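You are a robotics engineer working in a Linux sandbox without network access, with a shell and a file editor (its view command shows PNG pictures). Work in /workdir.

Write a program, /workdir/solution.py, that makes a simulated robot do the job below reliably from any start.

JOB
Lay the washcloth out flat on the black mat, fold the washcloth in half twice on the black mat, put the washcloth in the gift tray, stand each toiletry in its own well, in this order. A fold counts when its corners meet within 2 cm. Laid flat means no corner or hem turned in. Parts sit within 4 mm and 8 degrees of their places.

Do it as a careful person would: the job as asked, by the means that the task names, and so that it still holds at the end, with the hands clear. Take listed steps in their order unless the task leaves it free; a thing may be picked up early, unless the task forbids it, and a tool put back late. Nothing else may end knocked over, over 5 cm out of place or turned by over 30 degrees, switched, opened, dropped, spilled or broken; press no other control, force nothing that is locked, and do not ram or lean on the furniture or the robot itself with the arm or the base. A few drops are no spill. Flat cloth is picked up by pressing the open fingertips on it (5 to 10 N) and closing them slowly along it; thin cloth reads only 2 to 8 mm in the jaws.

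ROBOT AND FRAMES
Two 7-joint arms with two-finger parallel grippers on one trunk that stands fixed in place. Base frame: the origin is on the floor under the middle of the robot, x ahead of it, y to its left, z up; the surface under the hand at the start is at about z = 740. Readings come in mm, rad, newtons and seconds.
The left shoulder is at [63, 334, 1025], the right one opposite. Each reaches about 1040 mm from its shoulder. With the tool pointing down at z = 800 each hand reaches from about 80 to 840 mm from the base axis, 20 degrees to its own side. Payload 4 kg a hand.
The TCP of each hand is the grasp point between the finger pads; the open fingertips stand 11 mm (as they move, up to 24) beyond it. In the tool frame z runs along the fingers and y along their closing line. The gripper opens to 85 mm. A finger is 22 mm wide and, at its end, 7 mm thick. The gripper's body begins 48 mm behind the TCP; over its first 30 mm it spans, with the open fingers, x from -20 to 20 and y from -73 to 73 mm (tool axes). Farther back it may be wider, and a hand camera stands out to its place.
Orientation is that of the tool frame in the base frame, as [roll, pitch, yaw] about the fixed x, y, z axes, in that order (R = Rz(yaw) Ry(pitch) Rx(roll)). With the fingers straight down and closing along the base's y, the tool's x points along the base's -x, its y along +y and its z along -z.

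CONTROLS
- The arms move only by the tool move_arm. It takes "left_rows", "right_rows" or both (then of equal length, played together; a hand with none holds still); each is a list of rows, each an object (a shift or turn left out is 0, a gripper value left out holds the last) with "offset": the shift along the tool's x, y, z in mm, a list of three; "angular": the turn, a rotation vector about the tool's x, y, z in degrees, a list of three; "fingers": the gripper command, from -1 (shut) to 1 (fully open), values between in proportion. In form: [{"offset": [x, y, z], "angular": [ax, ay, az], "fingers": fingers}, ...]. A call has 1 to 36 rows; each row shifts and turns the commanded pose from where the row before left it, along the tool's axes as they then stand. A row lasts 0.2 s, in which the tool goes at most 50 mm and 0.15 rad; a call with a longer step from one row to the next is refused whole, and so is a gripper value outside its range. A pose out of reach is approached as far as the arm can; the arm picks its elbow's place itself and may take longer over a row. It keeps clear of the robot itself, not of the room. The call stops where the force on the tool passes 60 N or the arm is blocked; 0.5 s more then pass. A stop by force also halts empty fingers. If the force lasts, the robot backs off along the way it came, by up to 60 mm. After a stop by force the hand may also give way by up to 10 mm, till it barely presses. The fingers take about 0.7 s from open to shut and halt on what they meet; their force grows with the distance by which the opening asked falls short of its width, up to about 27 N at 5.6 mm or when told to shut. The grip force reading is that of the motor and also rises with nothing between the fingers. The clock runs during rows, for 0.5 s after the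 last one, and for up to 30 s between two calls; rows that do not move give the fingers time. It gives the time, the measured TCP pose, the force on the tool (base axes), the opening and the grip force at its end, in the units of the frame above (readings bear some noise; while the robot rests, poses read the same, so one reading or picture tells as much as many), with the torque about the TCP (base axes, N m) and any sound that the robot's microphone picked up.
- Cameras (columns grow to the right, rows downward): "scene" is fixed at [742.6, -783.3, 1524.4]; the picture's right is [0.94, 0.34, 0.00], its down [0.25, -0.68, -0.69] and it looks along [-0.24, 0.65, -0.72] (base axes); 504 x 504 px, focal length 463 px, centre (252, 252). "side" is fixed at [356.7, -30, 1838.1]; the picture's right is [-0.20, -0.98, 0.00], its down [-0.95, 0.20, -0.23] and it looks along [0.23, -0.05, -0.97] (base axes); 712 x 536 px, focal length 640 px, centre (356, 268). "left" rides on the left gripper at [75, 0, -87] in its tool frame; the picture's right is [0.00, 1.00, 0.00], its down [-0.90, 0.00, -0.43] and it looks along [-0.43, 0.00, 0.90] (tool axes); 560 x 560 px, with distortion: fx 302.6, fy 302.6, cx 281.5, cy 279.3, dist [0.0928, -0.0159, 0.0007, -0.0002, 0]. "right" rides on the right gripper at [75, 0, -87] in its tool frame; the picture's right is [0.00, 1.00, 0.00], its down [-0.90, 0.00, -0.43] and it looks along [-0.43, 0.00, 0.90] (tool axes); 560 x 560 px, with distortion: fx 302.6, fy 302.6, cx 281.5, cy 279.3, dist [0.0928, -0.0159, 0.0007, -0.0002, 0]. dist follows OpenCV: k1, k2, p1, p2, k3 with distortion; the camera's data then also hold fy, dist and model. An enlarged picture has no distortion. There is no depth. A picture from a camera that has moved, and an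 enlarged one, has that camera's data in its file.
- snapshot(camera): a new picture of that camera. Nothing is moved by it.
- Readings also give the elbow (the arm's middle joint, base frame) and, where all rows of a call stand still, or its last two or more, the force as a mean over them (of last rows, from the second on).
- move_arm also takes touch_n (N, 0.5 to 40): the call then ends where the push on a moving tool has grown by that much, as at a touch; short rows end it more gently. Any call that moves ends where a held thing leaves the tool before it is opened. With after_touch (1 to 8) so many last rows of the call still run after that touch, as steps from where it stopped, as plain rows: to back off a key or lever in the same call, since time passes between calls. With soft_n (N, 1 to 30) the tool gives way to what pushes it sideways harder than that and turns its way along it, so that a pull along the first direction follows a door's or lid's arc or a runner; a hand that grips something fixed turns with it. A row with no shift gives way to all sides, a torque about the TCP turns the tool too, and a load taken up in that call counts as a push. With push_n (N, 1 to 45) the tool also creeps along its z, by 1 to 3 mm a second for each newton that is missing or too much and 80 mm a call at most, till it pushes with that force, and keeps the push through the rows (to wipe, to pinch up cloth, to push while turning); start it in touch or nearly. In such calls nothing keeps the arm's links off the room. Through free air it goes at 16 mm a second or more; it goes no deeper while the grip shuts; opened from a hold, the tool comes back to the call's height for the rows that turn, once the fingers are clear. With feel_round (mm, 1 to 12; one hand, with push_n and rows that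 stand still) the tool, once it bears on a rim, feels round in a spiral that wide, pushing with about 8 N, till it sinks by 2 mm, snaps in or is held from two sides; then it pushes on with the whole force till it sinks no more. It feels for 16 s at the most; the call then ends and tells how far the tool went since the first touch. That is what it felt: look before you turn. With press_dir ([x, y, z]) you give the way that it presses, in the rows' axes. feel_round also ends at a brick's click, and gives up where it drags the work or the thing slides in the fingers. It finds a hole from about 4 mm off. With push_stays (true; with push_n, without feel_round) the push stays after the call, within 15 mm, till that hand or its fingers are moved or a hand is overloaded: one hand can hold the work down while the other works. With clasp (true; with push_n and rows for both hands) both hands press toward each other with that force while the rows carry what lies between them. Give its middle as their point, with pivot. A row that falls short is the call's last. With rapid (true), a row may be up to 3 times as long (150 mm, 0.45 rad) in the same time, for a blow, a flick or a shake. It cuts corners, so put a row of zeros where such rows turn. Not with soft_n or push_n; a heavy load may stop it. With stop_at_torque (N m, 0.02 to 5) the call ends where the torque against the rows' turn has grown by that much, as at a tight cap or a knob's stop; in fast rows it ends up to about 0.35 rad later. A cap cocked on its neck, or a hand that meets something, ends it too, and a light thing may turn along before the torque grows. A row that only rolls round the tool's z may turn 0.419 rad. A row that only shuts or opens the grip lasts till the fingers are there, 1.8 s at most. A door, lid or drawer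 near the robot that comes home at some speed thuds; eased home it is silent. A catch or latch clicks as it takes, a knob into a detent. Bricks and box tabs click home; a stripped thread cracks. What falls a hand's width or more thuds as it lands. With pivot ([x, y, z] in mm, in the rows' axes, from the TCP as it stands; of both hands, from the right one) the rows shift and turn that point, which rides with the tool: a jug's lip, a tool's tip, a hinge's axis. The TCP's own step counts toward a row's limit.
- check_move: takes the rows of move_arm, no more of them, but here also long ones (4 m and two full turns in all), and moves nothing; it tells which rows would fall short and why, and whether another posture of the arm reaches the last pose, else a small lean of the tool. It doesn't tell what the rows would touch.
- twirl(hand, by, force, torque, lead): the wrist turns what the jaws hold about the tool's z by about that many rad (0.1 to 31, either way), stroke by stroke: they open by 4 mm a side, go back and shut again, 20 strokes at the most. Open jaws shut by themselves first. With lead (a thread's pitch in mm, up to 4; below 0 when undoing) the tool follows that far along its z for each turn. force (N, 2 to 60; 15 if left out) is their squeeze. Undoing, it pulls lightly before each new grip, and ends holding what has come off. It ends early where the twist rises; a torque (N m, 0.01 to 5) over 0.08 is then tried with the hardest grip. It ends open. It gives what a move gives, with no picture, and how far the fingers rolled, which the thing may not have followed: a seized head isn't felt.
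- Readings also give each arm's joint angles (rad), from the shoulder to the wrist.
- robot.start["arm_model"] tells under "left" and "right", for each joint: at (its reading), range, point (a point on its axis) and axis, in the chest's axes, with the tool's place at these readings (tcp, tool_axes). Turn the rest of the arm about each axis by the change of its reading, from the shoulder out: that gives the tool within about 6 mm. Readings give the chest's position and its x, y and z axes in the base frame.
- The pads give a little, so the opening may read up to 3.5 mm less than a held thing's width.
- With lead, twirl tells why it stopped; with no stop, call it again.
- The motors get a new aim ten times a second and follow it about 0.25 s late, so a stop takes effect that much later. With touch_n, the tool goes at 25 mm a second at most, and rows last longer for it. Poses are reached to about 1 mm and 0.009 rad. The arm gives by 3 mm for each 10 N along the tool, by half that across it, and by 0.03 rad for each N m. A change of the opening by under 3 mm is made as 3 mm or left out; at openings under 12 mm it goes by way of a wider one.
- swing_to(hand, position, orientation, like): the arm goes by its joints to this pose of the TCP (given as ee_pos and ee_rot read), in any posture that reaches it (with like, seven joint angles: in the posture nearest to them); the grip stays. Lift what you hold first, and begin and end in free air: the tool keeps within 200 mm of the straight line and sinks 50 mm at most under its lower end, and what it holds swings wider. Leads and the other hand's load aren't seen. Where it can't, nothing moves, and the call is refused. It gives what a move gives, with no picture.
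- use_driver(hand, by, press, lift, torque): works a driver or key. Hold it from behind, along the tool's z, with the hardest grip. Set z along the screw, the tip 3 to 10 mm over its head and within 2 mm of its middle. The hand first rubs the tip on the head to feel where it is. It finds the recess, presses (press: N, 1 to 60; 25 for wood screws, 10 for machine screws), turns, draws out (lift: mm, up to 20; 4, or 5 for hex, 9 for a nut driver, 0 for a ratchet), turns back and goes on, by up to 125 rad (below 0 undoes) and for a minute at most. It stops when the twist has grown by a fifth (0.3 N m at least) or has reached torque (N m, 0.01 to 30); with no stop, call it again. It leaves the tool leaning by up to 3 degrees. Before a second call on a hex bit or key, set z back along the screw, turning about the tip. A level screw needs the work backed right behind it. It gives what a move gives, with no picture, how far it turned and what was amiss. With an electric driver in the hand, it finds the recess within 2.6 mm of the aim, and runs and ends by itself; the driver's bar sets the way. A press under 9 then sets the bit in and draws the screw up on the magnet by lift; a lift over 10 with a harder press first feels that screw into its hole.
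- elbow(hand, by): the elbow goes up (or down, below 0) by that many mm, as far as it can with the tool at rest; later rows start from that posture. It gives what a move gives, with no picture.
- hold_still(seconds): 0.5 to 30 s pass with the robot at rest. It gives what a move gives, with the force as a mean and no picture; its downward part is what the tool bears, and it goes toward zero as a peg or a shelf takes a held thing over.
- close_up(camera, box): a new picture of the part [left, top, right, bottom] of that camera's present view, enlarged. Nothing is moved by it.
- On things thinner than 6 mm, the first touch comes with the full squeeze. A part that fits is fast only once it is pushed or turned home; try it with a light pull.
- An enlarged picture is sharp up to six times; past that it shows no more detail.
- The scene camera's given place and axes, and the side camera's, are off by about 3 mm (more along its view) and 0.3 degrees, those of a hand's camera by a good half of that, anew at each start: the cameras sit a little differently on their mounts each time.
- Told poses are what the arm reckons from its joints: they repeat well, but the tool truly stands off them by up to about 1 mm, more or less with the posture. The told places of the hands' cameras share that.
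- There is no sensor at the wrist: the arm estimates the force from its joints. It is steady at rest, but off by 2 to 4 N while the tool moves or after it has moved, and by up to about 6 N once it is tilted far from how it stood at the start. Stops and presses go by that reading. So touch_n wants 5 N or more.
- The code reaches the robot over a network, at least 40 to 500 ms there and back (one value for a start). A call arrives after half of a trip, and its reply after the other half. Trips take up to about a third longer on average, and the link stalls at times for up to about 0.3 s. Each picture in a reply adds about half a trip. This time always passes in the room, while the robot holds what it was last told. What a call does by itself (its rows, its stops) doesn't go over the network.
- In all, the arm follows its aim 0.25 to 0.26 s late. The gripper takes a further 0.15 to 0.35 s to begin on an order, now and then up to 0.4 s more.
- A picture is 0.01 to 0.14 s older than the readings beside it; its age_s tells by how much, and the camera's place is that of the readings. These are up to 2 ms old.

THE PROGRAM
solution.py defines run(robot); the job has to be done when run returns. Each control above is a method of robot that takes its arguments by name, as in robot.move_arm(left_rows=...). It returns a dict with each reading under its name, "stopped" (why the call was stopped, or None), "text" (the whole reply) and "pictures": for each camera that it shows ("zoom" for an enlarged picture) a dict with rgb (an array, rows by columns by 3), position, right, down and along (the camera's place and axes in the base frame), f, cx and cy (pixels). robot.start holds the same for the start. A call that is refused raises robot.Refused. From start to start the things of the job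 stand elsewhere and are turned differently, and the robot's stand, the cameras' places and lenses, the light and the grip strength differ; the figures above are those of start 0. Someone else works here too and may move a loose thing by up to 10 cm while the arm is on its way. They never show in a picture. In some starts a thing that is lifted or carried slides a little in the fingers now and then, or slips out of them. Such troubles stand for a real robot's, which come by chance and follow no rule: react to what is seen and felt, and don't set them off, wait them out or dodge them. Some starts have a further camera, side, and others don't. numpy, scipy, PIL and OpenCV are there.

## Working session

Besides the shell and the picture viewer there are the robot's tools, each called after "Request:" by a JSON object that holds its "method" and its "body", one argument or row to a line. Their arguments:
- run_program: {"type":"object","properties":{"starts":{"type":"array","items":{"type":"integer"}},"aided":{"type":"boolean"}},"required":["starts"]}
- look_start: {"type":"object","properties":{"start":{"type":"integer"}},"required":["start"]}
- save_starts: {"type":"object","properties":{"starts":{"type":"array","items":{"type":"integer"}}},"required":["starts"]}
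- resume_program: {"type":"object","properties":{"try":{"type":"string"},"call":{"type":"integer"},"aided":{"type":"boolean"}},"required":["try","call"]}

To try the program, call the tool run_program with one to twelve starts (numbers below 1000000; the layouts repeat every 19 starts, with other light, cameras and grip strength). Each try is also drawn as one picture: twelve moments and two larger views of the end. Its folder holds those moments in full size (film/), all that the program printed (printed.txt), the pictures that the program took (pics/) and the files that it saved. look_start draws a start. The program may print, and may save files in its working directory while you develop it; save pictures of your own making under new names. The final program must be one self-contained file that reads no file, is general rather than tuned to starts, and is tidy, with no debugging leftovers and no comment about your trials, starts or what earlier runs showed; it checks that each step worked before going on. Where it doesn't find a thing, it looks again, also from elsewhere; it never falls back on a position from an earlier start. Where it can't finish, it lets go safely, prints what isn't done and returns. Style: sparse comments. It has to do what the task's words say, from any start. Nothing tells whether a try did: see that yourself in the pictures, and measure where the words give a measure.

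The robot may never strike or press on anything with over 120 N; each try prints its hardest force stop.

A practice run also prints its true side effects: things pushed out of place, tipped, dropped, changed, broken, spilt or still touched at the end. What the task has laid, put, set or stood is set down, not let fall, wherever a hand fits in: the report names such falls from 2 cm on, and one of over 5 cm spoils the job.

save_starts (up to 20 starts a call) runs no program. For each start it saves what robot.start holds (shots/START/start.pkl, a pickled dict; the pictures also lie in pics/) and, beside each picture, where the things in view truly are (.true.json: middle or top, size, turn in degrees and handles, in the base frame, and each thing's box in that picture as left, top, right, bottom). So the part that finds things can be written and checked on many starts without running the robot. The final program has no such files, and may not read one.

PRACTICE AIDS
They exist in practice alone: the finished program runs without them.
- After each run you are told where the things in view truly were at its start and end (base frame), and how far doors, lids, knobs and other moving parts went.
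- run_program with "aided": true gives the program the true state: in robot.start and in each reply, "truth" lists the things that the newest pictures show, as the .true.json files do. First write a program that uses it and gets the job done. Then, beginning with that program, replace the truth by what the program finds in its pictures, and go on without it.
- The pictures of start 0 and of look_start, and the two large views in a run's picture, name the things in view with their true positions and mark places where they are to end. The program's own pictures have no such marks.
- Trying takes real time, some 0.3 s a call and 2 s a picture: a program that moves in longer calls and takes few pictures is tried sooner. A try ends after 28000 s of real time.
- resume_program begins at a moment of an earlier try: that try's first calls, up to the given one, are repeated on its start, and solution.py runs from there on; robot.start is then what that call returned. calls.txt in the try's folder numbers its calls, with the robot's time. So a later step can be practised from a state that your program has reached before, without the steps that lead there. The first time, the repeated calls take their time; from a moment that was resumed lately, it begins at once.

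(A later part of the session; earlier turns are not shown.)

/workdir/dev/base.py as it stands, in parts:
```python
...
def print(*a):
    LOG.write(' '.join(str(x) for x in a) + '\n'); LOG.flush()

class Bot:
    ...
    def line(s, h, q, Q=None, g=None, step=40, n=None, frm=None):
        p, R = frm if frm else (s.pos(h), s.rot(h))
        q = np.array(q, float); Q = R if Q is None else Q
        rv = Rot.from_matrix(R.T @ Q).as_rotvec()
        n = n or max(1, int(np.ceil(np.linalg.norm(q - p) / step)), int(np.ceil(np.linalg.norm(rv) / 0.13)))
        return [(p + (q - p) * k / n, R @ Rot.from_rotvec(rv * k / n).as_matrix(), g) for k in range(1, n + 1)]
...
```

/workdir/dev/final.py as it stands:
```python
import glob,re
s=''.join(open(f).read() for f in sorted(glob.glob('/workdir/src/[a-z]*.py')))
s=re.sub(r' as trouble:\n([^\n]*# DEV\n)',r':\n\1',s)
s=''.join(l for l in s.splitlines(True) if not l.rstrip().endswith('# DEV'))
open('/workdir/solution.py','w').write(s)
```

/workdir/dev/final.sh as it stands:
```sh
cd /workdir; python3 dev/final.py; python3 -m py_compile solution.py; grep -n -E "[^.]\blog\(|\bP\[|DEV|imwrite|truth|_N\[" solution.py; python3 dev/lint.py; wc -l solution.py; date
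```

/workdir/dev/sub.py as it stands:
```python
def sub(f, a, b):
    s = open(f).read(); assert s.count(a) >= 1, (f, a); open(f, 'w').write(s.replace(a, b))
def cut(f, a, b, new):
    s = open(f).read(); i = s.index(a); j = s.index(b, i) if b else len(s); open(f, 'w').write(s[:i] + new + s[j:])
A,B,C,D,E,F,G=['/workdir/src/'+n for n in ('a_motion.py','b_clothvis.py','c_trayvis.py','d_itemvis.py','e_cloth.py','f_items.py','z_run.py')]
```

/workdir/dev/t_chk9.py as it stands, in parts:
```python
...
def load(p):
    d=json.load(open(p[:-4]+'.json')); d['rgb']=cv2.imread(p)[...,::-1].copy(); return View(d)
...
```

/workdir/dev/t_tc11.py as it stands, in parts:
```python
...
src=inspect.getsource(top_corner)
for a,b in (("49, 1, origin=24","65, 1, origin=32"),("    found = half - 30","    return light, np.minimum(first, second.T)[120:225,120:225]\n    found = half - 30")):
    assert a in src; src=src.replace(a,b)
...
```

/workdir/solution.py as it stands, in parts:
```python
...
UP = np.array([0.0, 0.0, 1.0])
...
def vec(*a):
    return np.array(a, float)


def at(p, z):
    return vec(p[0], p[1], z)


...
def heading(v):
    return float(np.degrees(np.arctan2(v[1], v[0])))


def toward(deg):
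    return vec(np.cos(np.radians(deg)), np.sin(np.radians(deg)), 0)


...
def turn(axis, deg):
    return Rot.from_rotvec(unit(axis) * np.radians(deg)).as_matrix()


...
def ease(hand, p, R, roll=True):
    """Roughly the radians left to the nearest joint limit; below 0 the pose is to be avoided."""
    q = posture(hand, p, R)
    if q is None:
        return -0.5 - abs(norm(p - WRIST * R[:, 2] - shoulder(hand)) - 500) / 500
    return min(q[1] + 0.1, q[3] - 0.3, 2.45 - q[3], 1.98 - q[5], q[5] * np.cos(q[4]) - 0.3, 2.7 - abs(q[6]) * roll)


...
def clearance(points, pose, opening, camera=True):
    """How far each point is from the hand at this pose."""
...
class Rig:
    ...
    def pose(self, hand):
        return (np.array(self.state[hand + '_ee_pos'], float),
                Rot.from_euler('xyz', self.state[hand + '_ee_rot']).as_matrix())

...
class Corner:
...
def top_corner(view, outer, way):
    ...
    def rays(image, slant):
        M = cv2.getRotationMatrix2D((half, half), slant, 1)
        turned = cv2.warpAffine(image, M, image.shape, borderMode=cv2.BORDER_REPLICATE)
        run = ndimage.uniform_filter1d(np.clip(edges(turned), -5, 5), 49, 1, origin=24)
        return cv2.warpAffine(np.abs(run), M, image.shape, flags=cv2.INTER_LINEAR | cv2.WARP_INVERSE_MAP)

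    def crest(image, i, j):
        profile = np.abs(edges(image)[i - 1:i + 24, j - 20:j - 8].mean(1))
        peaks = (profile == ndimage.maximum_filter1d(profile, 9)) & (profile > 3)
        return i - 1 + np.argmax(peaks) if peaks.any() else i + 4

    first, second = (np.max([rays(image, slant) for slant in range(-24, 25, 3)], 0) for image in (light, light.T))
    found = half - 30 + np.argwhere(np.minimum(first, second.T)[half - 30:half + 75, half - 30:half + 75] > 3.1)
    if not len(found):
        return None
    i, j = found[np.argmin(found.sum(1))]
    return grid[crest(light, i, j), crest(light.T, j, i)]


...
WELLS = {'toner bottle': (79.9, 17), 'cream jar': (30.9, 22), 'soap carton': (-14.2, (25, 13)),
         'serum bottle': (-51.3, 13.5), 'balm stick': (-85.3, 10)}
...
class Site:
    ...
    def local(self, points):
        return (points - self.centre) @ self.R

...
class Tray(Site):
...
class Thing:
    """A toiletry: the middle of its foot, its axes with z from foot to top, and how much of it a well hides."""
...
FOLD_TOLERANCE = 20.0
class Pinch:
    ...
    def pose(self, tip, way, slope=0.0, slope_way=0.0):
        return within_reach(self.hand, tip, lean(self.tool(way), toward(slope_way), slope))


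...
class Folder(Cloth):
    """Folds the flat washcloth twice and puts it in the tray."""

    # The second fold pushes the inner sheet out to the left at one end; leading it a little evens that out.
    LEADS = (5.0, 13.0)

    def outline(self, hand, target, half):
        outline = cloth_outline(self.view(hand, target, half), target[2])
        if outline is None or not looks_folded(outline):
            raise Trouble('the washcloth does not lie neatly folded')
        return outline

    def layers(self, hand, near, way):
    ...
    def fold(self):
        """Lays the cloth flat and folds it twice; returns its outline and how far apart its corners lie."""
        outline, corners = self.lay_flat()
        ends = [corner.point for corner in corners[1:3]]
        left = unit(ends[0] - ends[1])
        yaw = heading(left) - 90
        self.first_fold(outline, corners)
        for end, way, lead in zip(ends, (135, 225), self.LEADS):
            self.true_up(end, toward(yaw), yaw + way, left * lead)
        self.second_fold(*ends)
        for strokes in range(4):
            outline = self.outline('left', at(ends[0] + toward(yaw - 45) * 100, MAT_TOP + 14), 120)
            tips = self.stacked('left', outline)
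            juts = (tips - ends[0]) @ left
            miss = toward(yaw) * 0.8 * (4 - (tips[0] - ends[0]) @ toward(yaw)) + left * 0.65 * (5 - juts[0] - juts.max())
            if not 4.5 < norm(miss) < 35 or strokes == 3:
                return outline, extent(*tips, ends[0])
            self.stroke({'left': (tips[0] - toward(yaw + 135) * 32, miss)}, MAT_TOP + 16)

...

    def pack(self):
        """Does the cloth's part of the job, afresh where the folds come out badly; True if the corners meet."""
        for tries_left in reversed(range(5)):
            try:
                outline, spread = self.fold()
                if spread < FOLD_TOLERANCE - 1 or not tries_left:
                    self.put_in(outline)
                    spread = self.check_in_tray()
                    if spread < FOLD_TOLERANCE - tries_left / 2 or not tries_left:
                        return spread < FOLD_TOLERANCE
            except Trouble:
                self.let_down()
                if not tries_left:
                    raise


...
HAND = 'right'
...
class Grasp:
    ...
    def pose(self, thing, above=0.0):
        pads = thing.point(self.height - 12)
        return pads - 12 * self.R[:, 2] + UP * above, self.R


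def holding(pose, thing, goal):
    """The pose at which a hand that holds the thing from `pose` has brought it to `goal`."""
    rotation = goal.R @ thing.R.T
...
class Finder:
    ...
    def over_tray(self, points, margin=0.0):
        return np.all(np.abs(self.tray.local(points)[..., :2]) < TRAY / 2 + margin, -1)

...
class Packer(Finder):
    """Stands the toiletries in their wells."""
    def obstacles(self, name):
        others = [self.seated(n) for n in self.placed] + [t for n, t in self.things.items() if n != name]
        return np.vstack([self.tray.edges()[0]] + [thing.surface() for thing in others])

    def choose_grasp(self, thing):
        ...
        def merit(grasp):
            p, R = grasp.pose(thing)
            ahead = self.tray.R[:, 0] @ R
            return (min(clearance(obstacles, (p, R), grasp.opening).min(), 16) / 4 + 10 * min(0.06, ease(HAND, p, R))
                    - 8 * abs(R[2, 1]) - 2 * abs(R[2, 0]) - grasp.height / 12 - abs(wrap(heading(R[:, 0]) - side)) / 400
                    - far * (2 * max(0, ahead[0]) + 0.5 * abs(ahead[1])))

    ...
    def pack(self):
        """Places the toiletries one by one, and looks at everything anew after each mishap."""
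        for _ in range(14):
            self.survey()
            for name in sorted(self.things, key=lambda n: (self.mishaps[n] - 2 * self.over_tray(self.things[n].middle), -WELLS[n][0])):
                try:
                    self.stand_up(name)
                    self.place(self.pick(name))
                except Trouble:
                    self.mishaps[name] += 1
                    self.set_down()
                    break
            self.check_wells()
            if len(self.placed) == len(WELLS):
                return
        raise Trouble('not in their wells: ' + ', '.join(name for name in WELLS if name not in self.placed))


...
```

```bash
cd /workdir/dev && python3 - <<'E'
from sub import *
sub(B,"49, 1, origin=24","65, 1, origin=32")
sub(B,"> 3.1)","> 2.8)")
cut(B,"    def crest(image, i, j):","    first, second = (np.max(","""    def crest(image, i, j):
        slope = ndimage.gaussian_filter(image, (1.2, 7), (1, 0))
        slope = np.abs(slope - ndimage.median_filter(slope, (25, 1)))
        profile = slope[i - 1:i + 24, j - 18]
        least = min(7.5 * np.median(slope[half - 70:half, half - 70:half]), profile.max())
        return i - 1 + np.argmax((profile == ndimage.maximum_filter1d(profile, 5)) & (profile >= least))

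""")
sub(E,"0.8 * (4 - (tips[0]","0.8 * (5.5 - (tips[0]")
sub(E,"LEADS = (5.0, 13.0)","LEADS = (5.0, 13.5)")
sub(E,"""reversed(range(5)):
            try:""","""reversed(range(7)):
            limit = FOLD_TOLERANCE - min(2, tries_left)
            try:""")
sub(E,"if spread < FOLD_TOLERANCE - 1 or","if spread < limit or")
sub(E,"if spread < FOLD_TOLERANCE - tries_left / 2 or","if spread < limit or")
sub(E,"return spread < FOLD_TOLERANCE\n","return spread < limit\n")
sub(F,"""            ahead = self.tray.R[:, 0] @ R
            return (min(clearance(obstacles, (p, R), grasp.opening).min(), 16) / 4 + 10 * min(0.06, ease(HAND, p, R))""",
"""            # At the back, the camera and the left finger keep away from whatever stands behind the tray.
            awkward = 2 * max(0, self.tray.R[:, 0] @ R[:, 0]) + 0.5 * abs(toward(self.tray.yaw + 25) @ R[:, 1])
            return (min(grasp.room(thing, obstacles), 16) / 4 + 10 * min(0.06, ease(HAND, p, R)) - far * awkward""")
sub(F,""" - side)) / 400
                    - far * (2 * max(0, ahead[0]) + 0.5 * abs(ahead[1])))""",""" - side)) / 400)""")
sub(F,"""        return pads - 12 * self.R[:, 2] + UP * above, self.R
""","""        return pads - 12 * self.R[:, 2] + UP * above, self.R

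    def room(self, thing, obstacles):
        return clearance(obstacles, self.pose(thing), self.opening).min()
""")
sub(F,"""    def pack(self):
""","""    def rank(self, name):
        \"\"\"Toiletries that lie on the tray come first; those that are hemmed in or gave trouble come last.\"\"\"
        thing = self.things[name]
        hemmed_in = thing.upright and self.choose_grasp(thing).room(thing, self.obstacles(name)) < 3
        return self.mishaps[name] + 1.5 * hemmed_in - 2 * self.over_tray(thing.middle), -WELLS[name][0]

    def pack(self):
""")
sub(F,"key=lambda n: (self.mishaps[n] - 2 * self.over_tray(self.things[n].middle), -WELLS[n][0])):","key=self.rank):")
E
cd .. && sh dev/final.sh && diff solution.py dev/final_039.py; cat > dev/t_gr9.py <<'E'
import sys,json,glob,numpy as np
sys.path[:0]=['/workdir','/workdir/dev']
import solution as N, final_039 as O
for s in list(range(19))+[115]:
    T={}
    for f in glob.glob(f'shots/{s%100}/pics/*.true.json'):
        for t in json.load(open(f))['things']: 
            if 'centre' in t: T[t['name']]=t
    if s==115: T['cream jar']['centre']=[428,-187,760]
    tr=T['gift tray']['centre']; line=[]
    for M in (O,N):
        P=M.Packer(None); P.tray=M.Tray(tr[0],tr[1],0)
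        for n in M.WELLS: P.things[n]=M.Thing(n,M.at(T[n]['centre'],740),M.turn(M.UP,T[n]['yaw']))
        L=T.get('leaflet'); out=[]
        R=M.turn(M.UP,L['yaw']+90); pts=np.array([M.at(L['centre'],740)+R@M.vec(-92+0.69*z,y,z) for z in range(0,265,6) for y in range(-210,211,6)])
        for n,t in P.things.items():
            g=P.choose_grasp(t)
            if P.tray.local(t.foot)[0]>170: out.append('%s %4d/%3d t%.2f'%(n[:4],M.heading(g.R[:,0]),M.clearance(pts,g.pose(t),g.opening).min(),abs(g.R[2,1])))
        line.append(' '.join(out))
    print(s,' || '.join(line),[n[:4] for n in P.things if P.rank(n)[0]])
E
python3 dev/t_gr9.py; python3 dev/t_chk9.py /tmp/w runs/039*
```

```text
long lines 10 133
2030 solution.py
612c612
<         run = ndimage.uniform_filter1d(np.clip(edges(turned), -5, 5), 65, 1, origin=32)
---
>         run = ndimage.uniform_filter1d(np.clip(edges(turned), -5, 5), 49, 1, origin=24)
616,620c616,618
<         slope = ndimage.gaussian_filter(image, (1.2, 7), (1, 0))
<         slope = np.abs(slope - ndimage.median_filter(slope, (25, 1)))
<         profile = slope[i - 1:i + 24, j - 18]
<         least = min(7.5 * np.median(slope[half - 70:half, half - 70:half]), profile.max())
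<         return i - 1 + np.argmax((profile == ndimage.maximum_filter1d(profile, 5)) & (profile >= least))
---
>         profile = np.abs(edges(image)[i - 1:i + 24, j - 20:j - 8].mean(1))
>         peaks = (profile == ndimage.maximum_filter1d(profile, 9)) & (profile > 3)
>         return i - 1 + np.argmax(peaks) if peaks.any() else i + 4
623c621
<     found = half - 30 + np.argwhere(np.minimum(first, second.T)[half - 30:half + 75, half - 30:half + 75] > 2.8)
---
>     found = half - 30 + np.argwhere(np.minimum(first, second.T)[half - 30:half + 75, half - 30:half + 75] > 3.1)
1402c1400
<     LEADS = (5.0, 13.5)
---
>     LEADS = (5.0, 13.0)
1488c1486
<             miss = toward(yaw) * 0.8 * (5.5 - (tips[0] - ends[0]) @ toward(yaw)) + left * 0.65 * (5 - juts[0] - juts.max())
---
>             miss = toward(yaw) * 0.8 * (4 - (tips[0] - ends[0]) @ toward(yaw)) + left * 0.65 * (5 - juts[0] - juts.max())
1532,1533c1530
<         for tries_left in reversed(range(7)):
<             limit = FOLD_TOLERANCE - min(2, tries_left)
---
>         for tries_left in reversed(range(5)):
1536c1533
<                 if spread < limit or not tries_left:
---
>                 if spread < FOLD_TOLERANCE - 1 or not tries_left:
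1539,1540c1536,1537
<                     if spread < limit or not tries_left:
<                         return spread < limit
---
>                     if spread < FOLD_TOLERANCE - tries_left / 2 or not tries_left:
>                         return spread < FOLD_TOLERANCE
1566,1568d1562
<     def room(self, thing, obstacles):
<         return clearance(obstacles, self.pose(thing), self.opening).min()
< 
1726,1729c1720,1723
<             # At the back, the camera and the left finger keep away from whatever stands behind the tray.
<             awkward = 2 * max(0, self.tray.R[:, 0] @ R[:, 0]) + 0.5 * abs(toward(self.tray.yaw + 25) @ R[:, 1])
<             return (min(grasp.room(thing, obstacles), 16) / 4 + 10 * min(0.06, ease(HAND, p, R)) - far * awkward
<                     - 8 * abs(R[2, 1]) - 2 * abs(R[2, 0]) - grasp.height / 12 - abs(wrap(heading(R[:, 0]) - side)) / 400)
---
>             ahead = self.tray.R[:, 0] @ R
>             return (min(clearance(obstacles, (p, R), grasp.opening).min(), 16) / 4 + 10 * min(0.06, ease(HAND, p, R))
>                     - 8 * abs(R[2, 1]) - 2 * abs(R[2, 0]) - grasp.height / 12 - abs(wrap(heading(R[:, 0]) - side)) / 400
>                     - far * (2 * max(0, ahead[0]) + 0.5 * abs(ahead[1])))
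1987,1992d1980
<     def rank(self, name):
<         """Toiletries that lie on the tray come first; those that are hemmed in or gave trouble come last."""
<         thing = self.things[name]
<         hemmed_in = thing.upright and self.choose_grasp(thing).room(thing, self.obstacles(name)) < 3
<         return self.mishaps[name] + 1.5 * hemmed_in - 2 * self.over_tray(thing.middle), -WELLS[name][0]
< 
1997c1985
<             for name in sorted(self.things, key=self.rank):
---
>             for name in sorted(self.things, key=lambda n: (self.mishaps[n] - 2 * self.over_tray(self.things[n].middle), -WELLS[n][0])):
runs/039_start300 216_left.png mat 9.4 tray vis 4.8 all 20.6 jut 20.0 lag 2.1 [141. 144.] [142. 145.] REDO
runs/039_start300 353_left.png mat 11.9 tray vis 14.3 all 14.3 jut -2.2 lag 1.9 [142. 149.] [143. 145.] REDO
runs/039_start300 509_left.png mat 18.8 tray vis 20.2 all 20.2 jut -6.9 lag 4.2 [143. 153.] [143. 151.] REDO
runs/039_start300 663_left.png mat 14.7 tray vis 19.1 all 19.1 jut -6.0 lag 1.1 [144. 149.] [142. 150.] 
runs/039_start301 145_left.png mat 12.3 tray vis 13.1 all 13.1 jut -1.9 lag 4.0 [144. 148.] [142. 147.] 
runs/039_start302 153_left.png mat 12.2 tray vis 10.1 all 10.1 jut -3.3 lag 2.5 [144. 146.] [140. 143.] 
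runs/039_start303 196_left.png mat 18.5 tray vis 21.1 all 21.3 jut -15.0 lag 12.4 [145. 149.] [151. 142.] REDO
runs/039_start303 469_left.png mat 12.9 tray vis 9.3 all 18.0 jut 8.6 lag 2.7 [141. 151.] [141. 149.] REDO
runs/039_start303 650_left.png mat 1.1 tray vis 1.0 all 18.7 jut 17.7 lag 3.9 [143. 145.] [142. 144.] REDO
runs/039_start303 1021_left.png mat 15.8 tray vis 14.8 all 14.8 jut -3.3 lag 3.4 [145. 149.] [142. 145.] 
runs/039_start304 141_left.png mat 18.5 tray vis 21.8 all 21.8 jut -12.7 lag 5.0 [144. 148.] [143. 147.] REDO
runs/039_start304 344_left.png mat 12.8 tray vis 15.9 all 15.9 jut -4.6 lag 1.2 [142. 149.] [140. 147.] 
runs/039_start305 135_left.png mat 15.3 tray vis 14.0 all 14.0 jut -1.7 lag 5.6 [145. 151.] [143. 147.] 
runs/039_start306 168_left.png mat 7.4 tray vis 1.3 all 4.9 jut 3.5 lag 3.5 [145. 146.] [141. 137.] 
runs/039_start307 168_left.png mat 14.8 tray vis 15.9 all 15.9 jut -8.6 lag 8.4 [145. 150.] [146. 143.] 
runs/039_start308 150_left.png mat 14.4 tray vis 17.2 all 17.2 jut -11.0 lag 5.3 [147. 149.] [143. 145.] 
runs/039_start309 149_left.png mat 14.9 tray vis 18.0 all 18.0 jut -10.4 lag 6.6 [144. 149.] [144. 145.] REDO
runs/039_start309 302_left.png mat 13.4 tray vis 12.5 all 12.5 jut -4.5 lag 5.9 [145. 149.] [142. 143.] 
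runs/039_start310 145_left.png mat 18.7 tray vis 21.5 all 21.5 jut 1.2 lag 3.5 [150. 150.] [145. 147.] REDO
runs/039_start310 319_left.png mat 13.5 tray vis 15.3 all 15.3 jut -1.3 lag 2.6 [142. 151.] [141. 147.] 
runs/039_start311 145_left.png mat 11.6 tray vis 13.6 all 13.6 jut -10.7 lag 5.3 [144. 150.] [143. 141.] 
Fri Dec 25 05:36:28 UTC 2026Traceback (most recent call last):
  File "/workdir/dev/t_gr9.py", line 15, in <module>
    R=M.turn(M.UP,L['yaw']+90); pts=np.array([M.at(L['centre'],740)+R@M.vec(-92+0.69*z,y,z) for z in range(0,265,6) for y in range(-210,211,6)])
                  ~^^^^^^^
TypeError: 'NoneType' object is not subscriptable
```

```bash
cd /workdir/dev && python3 - <<'E'
from sub import *
sub(E,"LEADS = (5.0, 13.5)","LEADS = (5.0, 13.0)")
sub(E,"""            miss = toward(yaw) * 0.8 * (5.5 - (tips[0] - ends[0]) @ toward(yaw)) + left * 0.65 * (5 - juts[0] - juts.max())
""","""            miss = (toward(yaw) * 0.8 * (5.5 - (tips[0] - ends[0]) @ toward(yaw))
                    + left * 0.65 * (5 - juts[0] - max(*juts, juts[0] + 10)))
""")
E
cd .. && sh dev/final.sh && sed -i "s/L=T.get('leaflet');/L=T.get('leaflet',{'yaw':-90,'centre':[2000,0,0]});/" dev/t_gr9.py && python3 dev/t_gr9.py
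```

```text
long lines 10 133
2031 solution.py
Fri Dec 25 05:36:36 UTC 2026
0 soap  115/1090 t0.03 || soap  115/1090 t0.03 []
1  ||  []
2 soap  111/ 66 t0.00 || soap  111/ 66 t0.00 []
3 tone  165/ 30 t0.00 soap    5/ 88 t0.00 || tone -135/ 61 t0.00 soap    5/ 88 t0.00 []
4 soap   13/1013 t0.02 || soap   13/1013 t0.02 []
5 tone -135/117 t0.00 || tone -135/117 t0.00 []
6 seru -135/110 t0.00 balm -149/180 t0.00 || seru -135/110 t0.00 balm -149/180 t0.00 []
7 soap  141/1181 t0.00 || soap  141/1181 t0.00 []
8  ||  ['soap']
9 crea -149/ 65 t0.00 || crea -149/ 65 t0.00 []
10 tone -135/ 69 t0.00 || tone -135/ 69 t0.00 ['soap']
11 soap -153/1071 t0.03 || soap -153/1071 t0.03 []
12 tone  -90/ 94 t0.00 balm  150/ 95 t0.00 || tone  -90/ 94 t0.00 balm  150/ 95 t0.00 []
13 tone -149/1151 t0.00 || tone -149/1151 t0.00 []
14 tone -149/1082 t0.09 || tone -149/1082 t0.09 []
15 seru  164/  0 t0.07 || seru -134/ 11 t0.07 []
16 tone -135/ 38 t0.00 || tone -135/ 38 t0.00 []
17 tone -135/ 75 t0.00 crea -149/138 t0.00 || tone -135/ 75 t0.00 crea -149/138 t0.00 []
18 tone -134/1069 t0.04 crea  149/1052 t0.07 || tone -134/1069 t0.04 crea -119/1040 t0.12 []
115 seru  164/  0 t0.07 || seru -134/ 11 t0.07 ['soap']
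```

```bash
cd /workdir/dev && python3 - <<'E'
from sub import *
sub(F,"self.tray.yaw + 25)","self.tray.yaw + 12)")
sub(F,"""            for name in sorted(self.things, key=self.rank):
""","""            while self.things:
                name = min(self.things, key=self.rank)
""")
E
cd .. && sh dev/final.sh && python3 dev/t_gr9.py | grep -E "^(3|15|18|12|115) "; sed -n '/    def rank/,/^def run/p' solution.py; cp solution.py dev/final_040.py; rm -rf src_040; cp -r src src_040
```

```text
long lines 10 133
2032 solution.py
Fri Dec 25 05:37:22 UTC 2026
3 tone  165/ 30 t0.00 soap    5/ 88 t0.00 || tone -135/ 61 t0.00 soap    5/ 88 t0.00 []
12 tone  -90/ 94 t0.00 balm  150/ 95 t0.00 || tone  -90/ 94 t0.00 balm  150/ 95 t0.00 []
15 seru  164/  0 t0.07 || seru -134/ 11 t0.07 []
18 tone -134/1069 t0.04 crea  149/1052 t0.07 || tone -134/1069 t0.04 crea  149/1052 t0.07 []
115 seru  164/  0 t0.07 || seru -134/ 11 t0.07 ['soap']
    def rank(self, name):
        """Toiletries that lie on the tray come first; those that are hemmed in or gave trouble come last."""
        thing = self.things[name]
        hemmed_in = thing.upright and self.choose_grasp(thing).room(thing, self.obstacles(name)) < 3
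        return self.mishaps[name] + 1.5 * hemmed_in - 2 * self.over_tray(thing.middle), -WELLS[name][0]

    def pack(self):
        """Places the toiletries one by one, and looks at everything anew after each mishap."""
        for _ in range(14):
            self.survey()
            while self.things:
                name = min(self.things, key=self.rank)
                try:
                    self.stand_up(name)
                    self.place(self.pick(name))
                except Trouble:
                    self.mishaps[name] += 1
                    self.set_down()
                    break
            self.check_wells()
            if len(self.placed) == len(WELLS):
                return
        raise Trouble('not in their wells: ' + ', '.join(name for name in WELLS if name not in self.placed))


# ---------------------------------------------------------------- the job

def run(robot):
```

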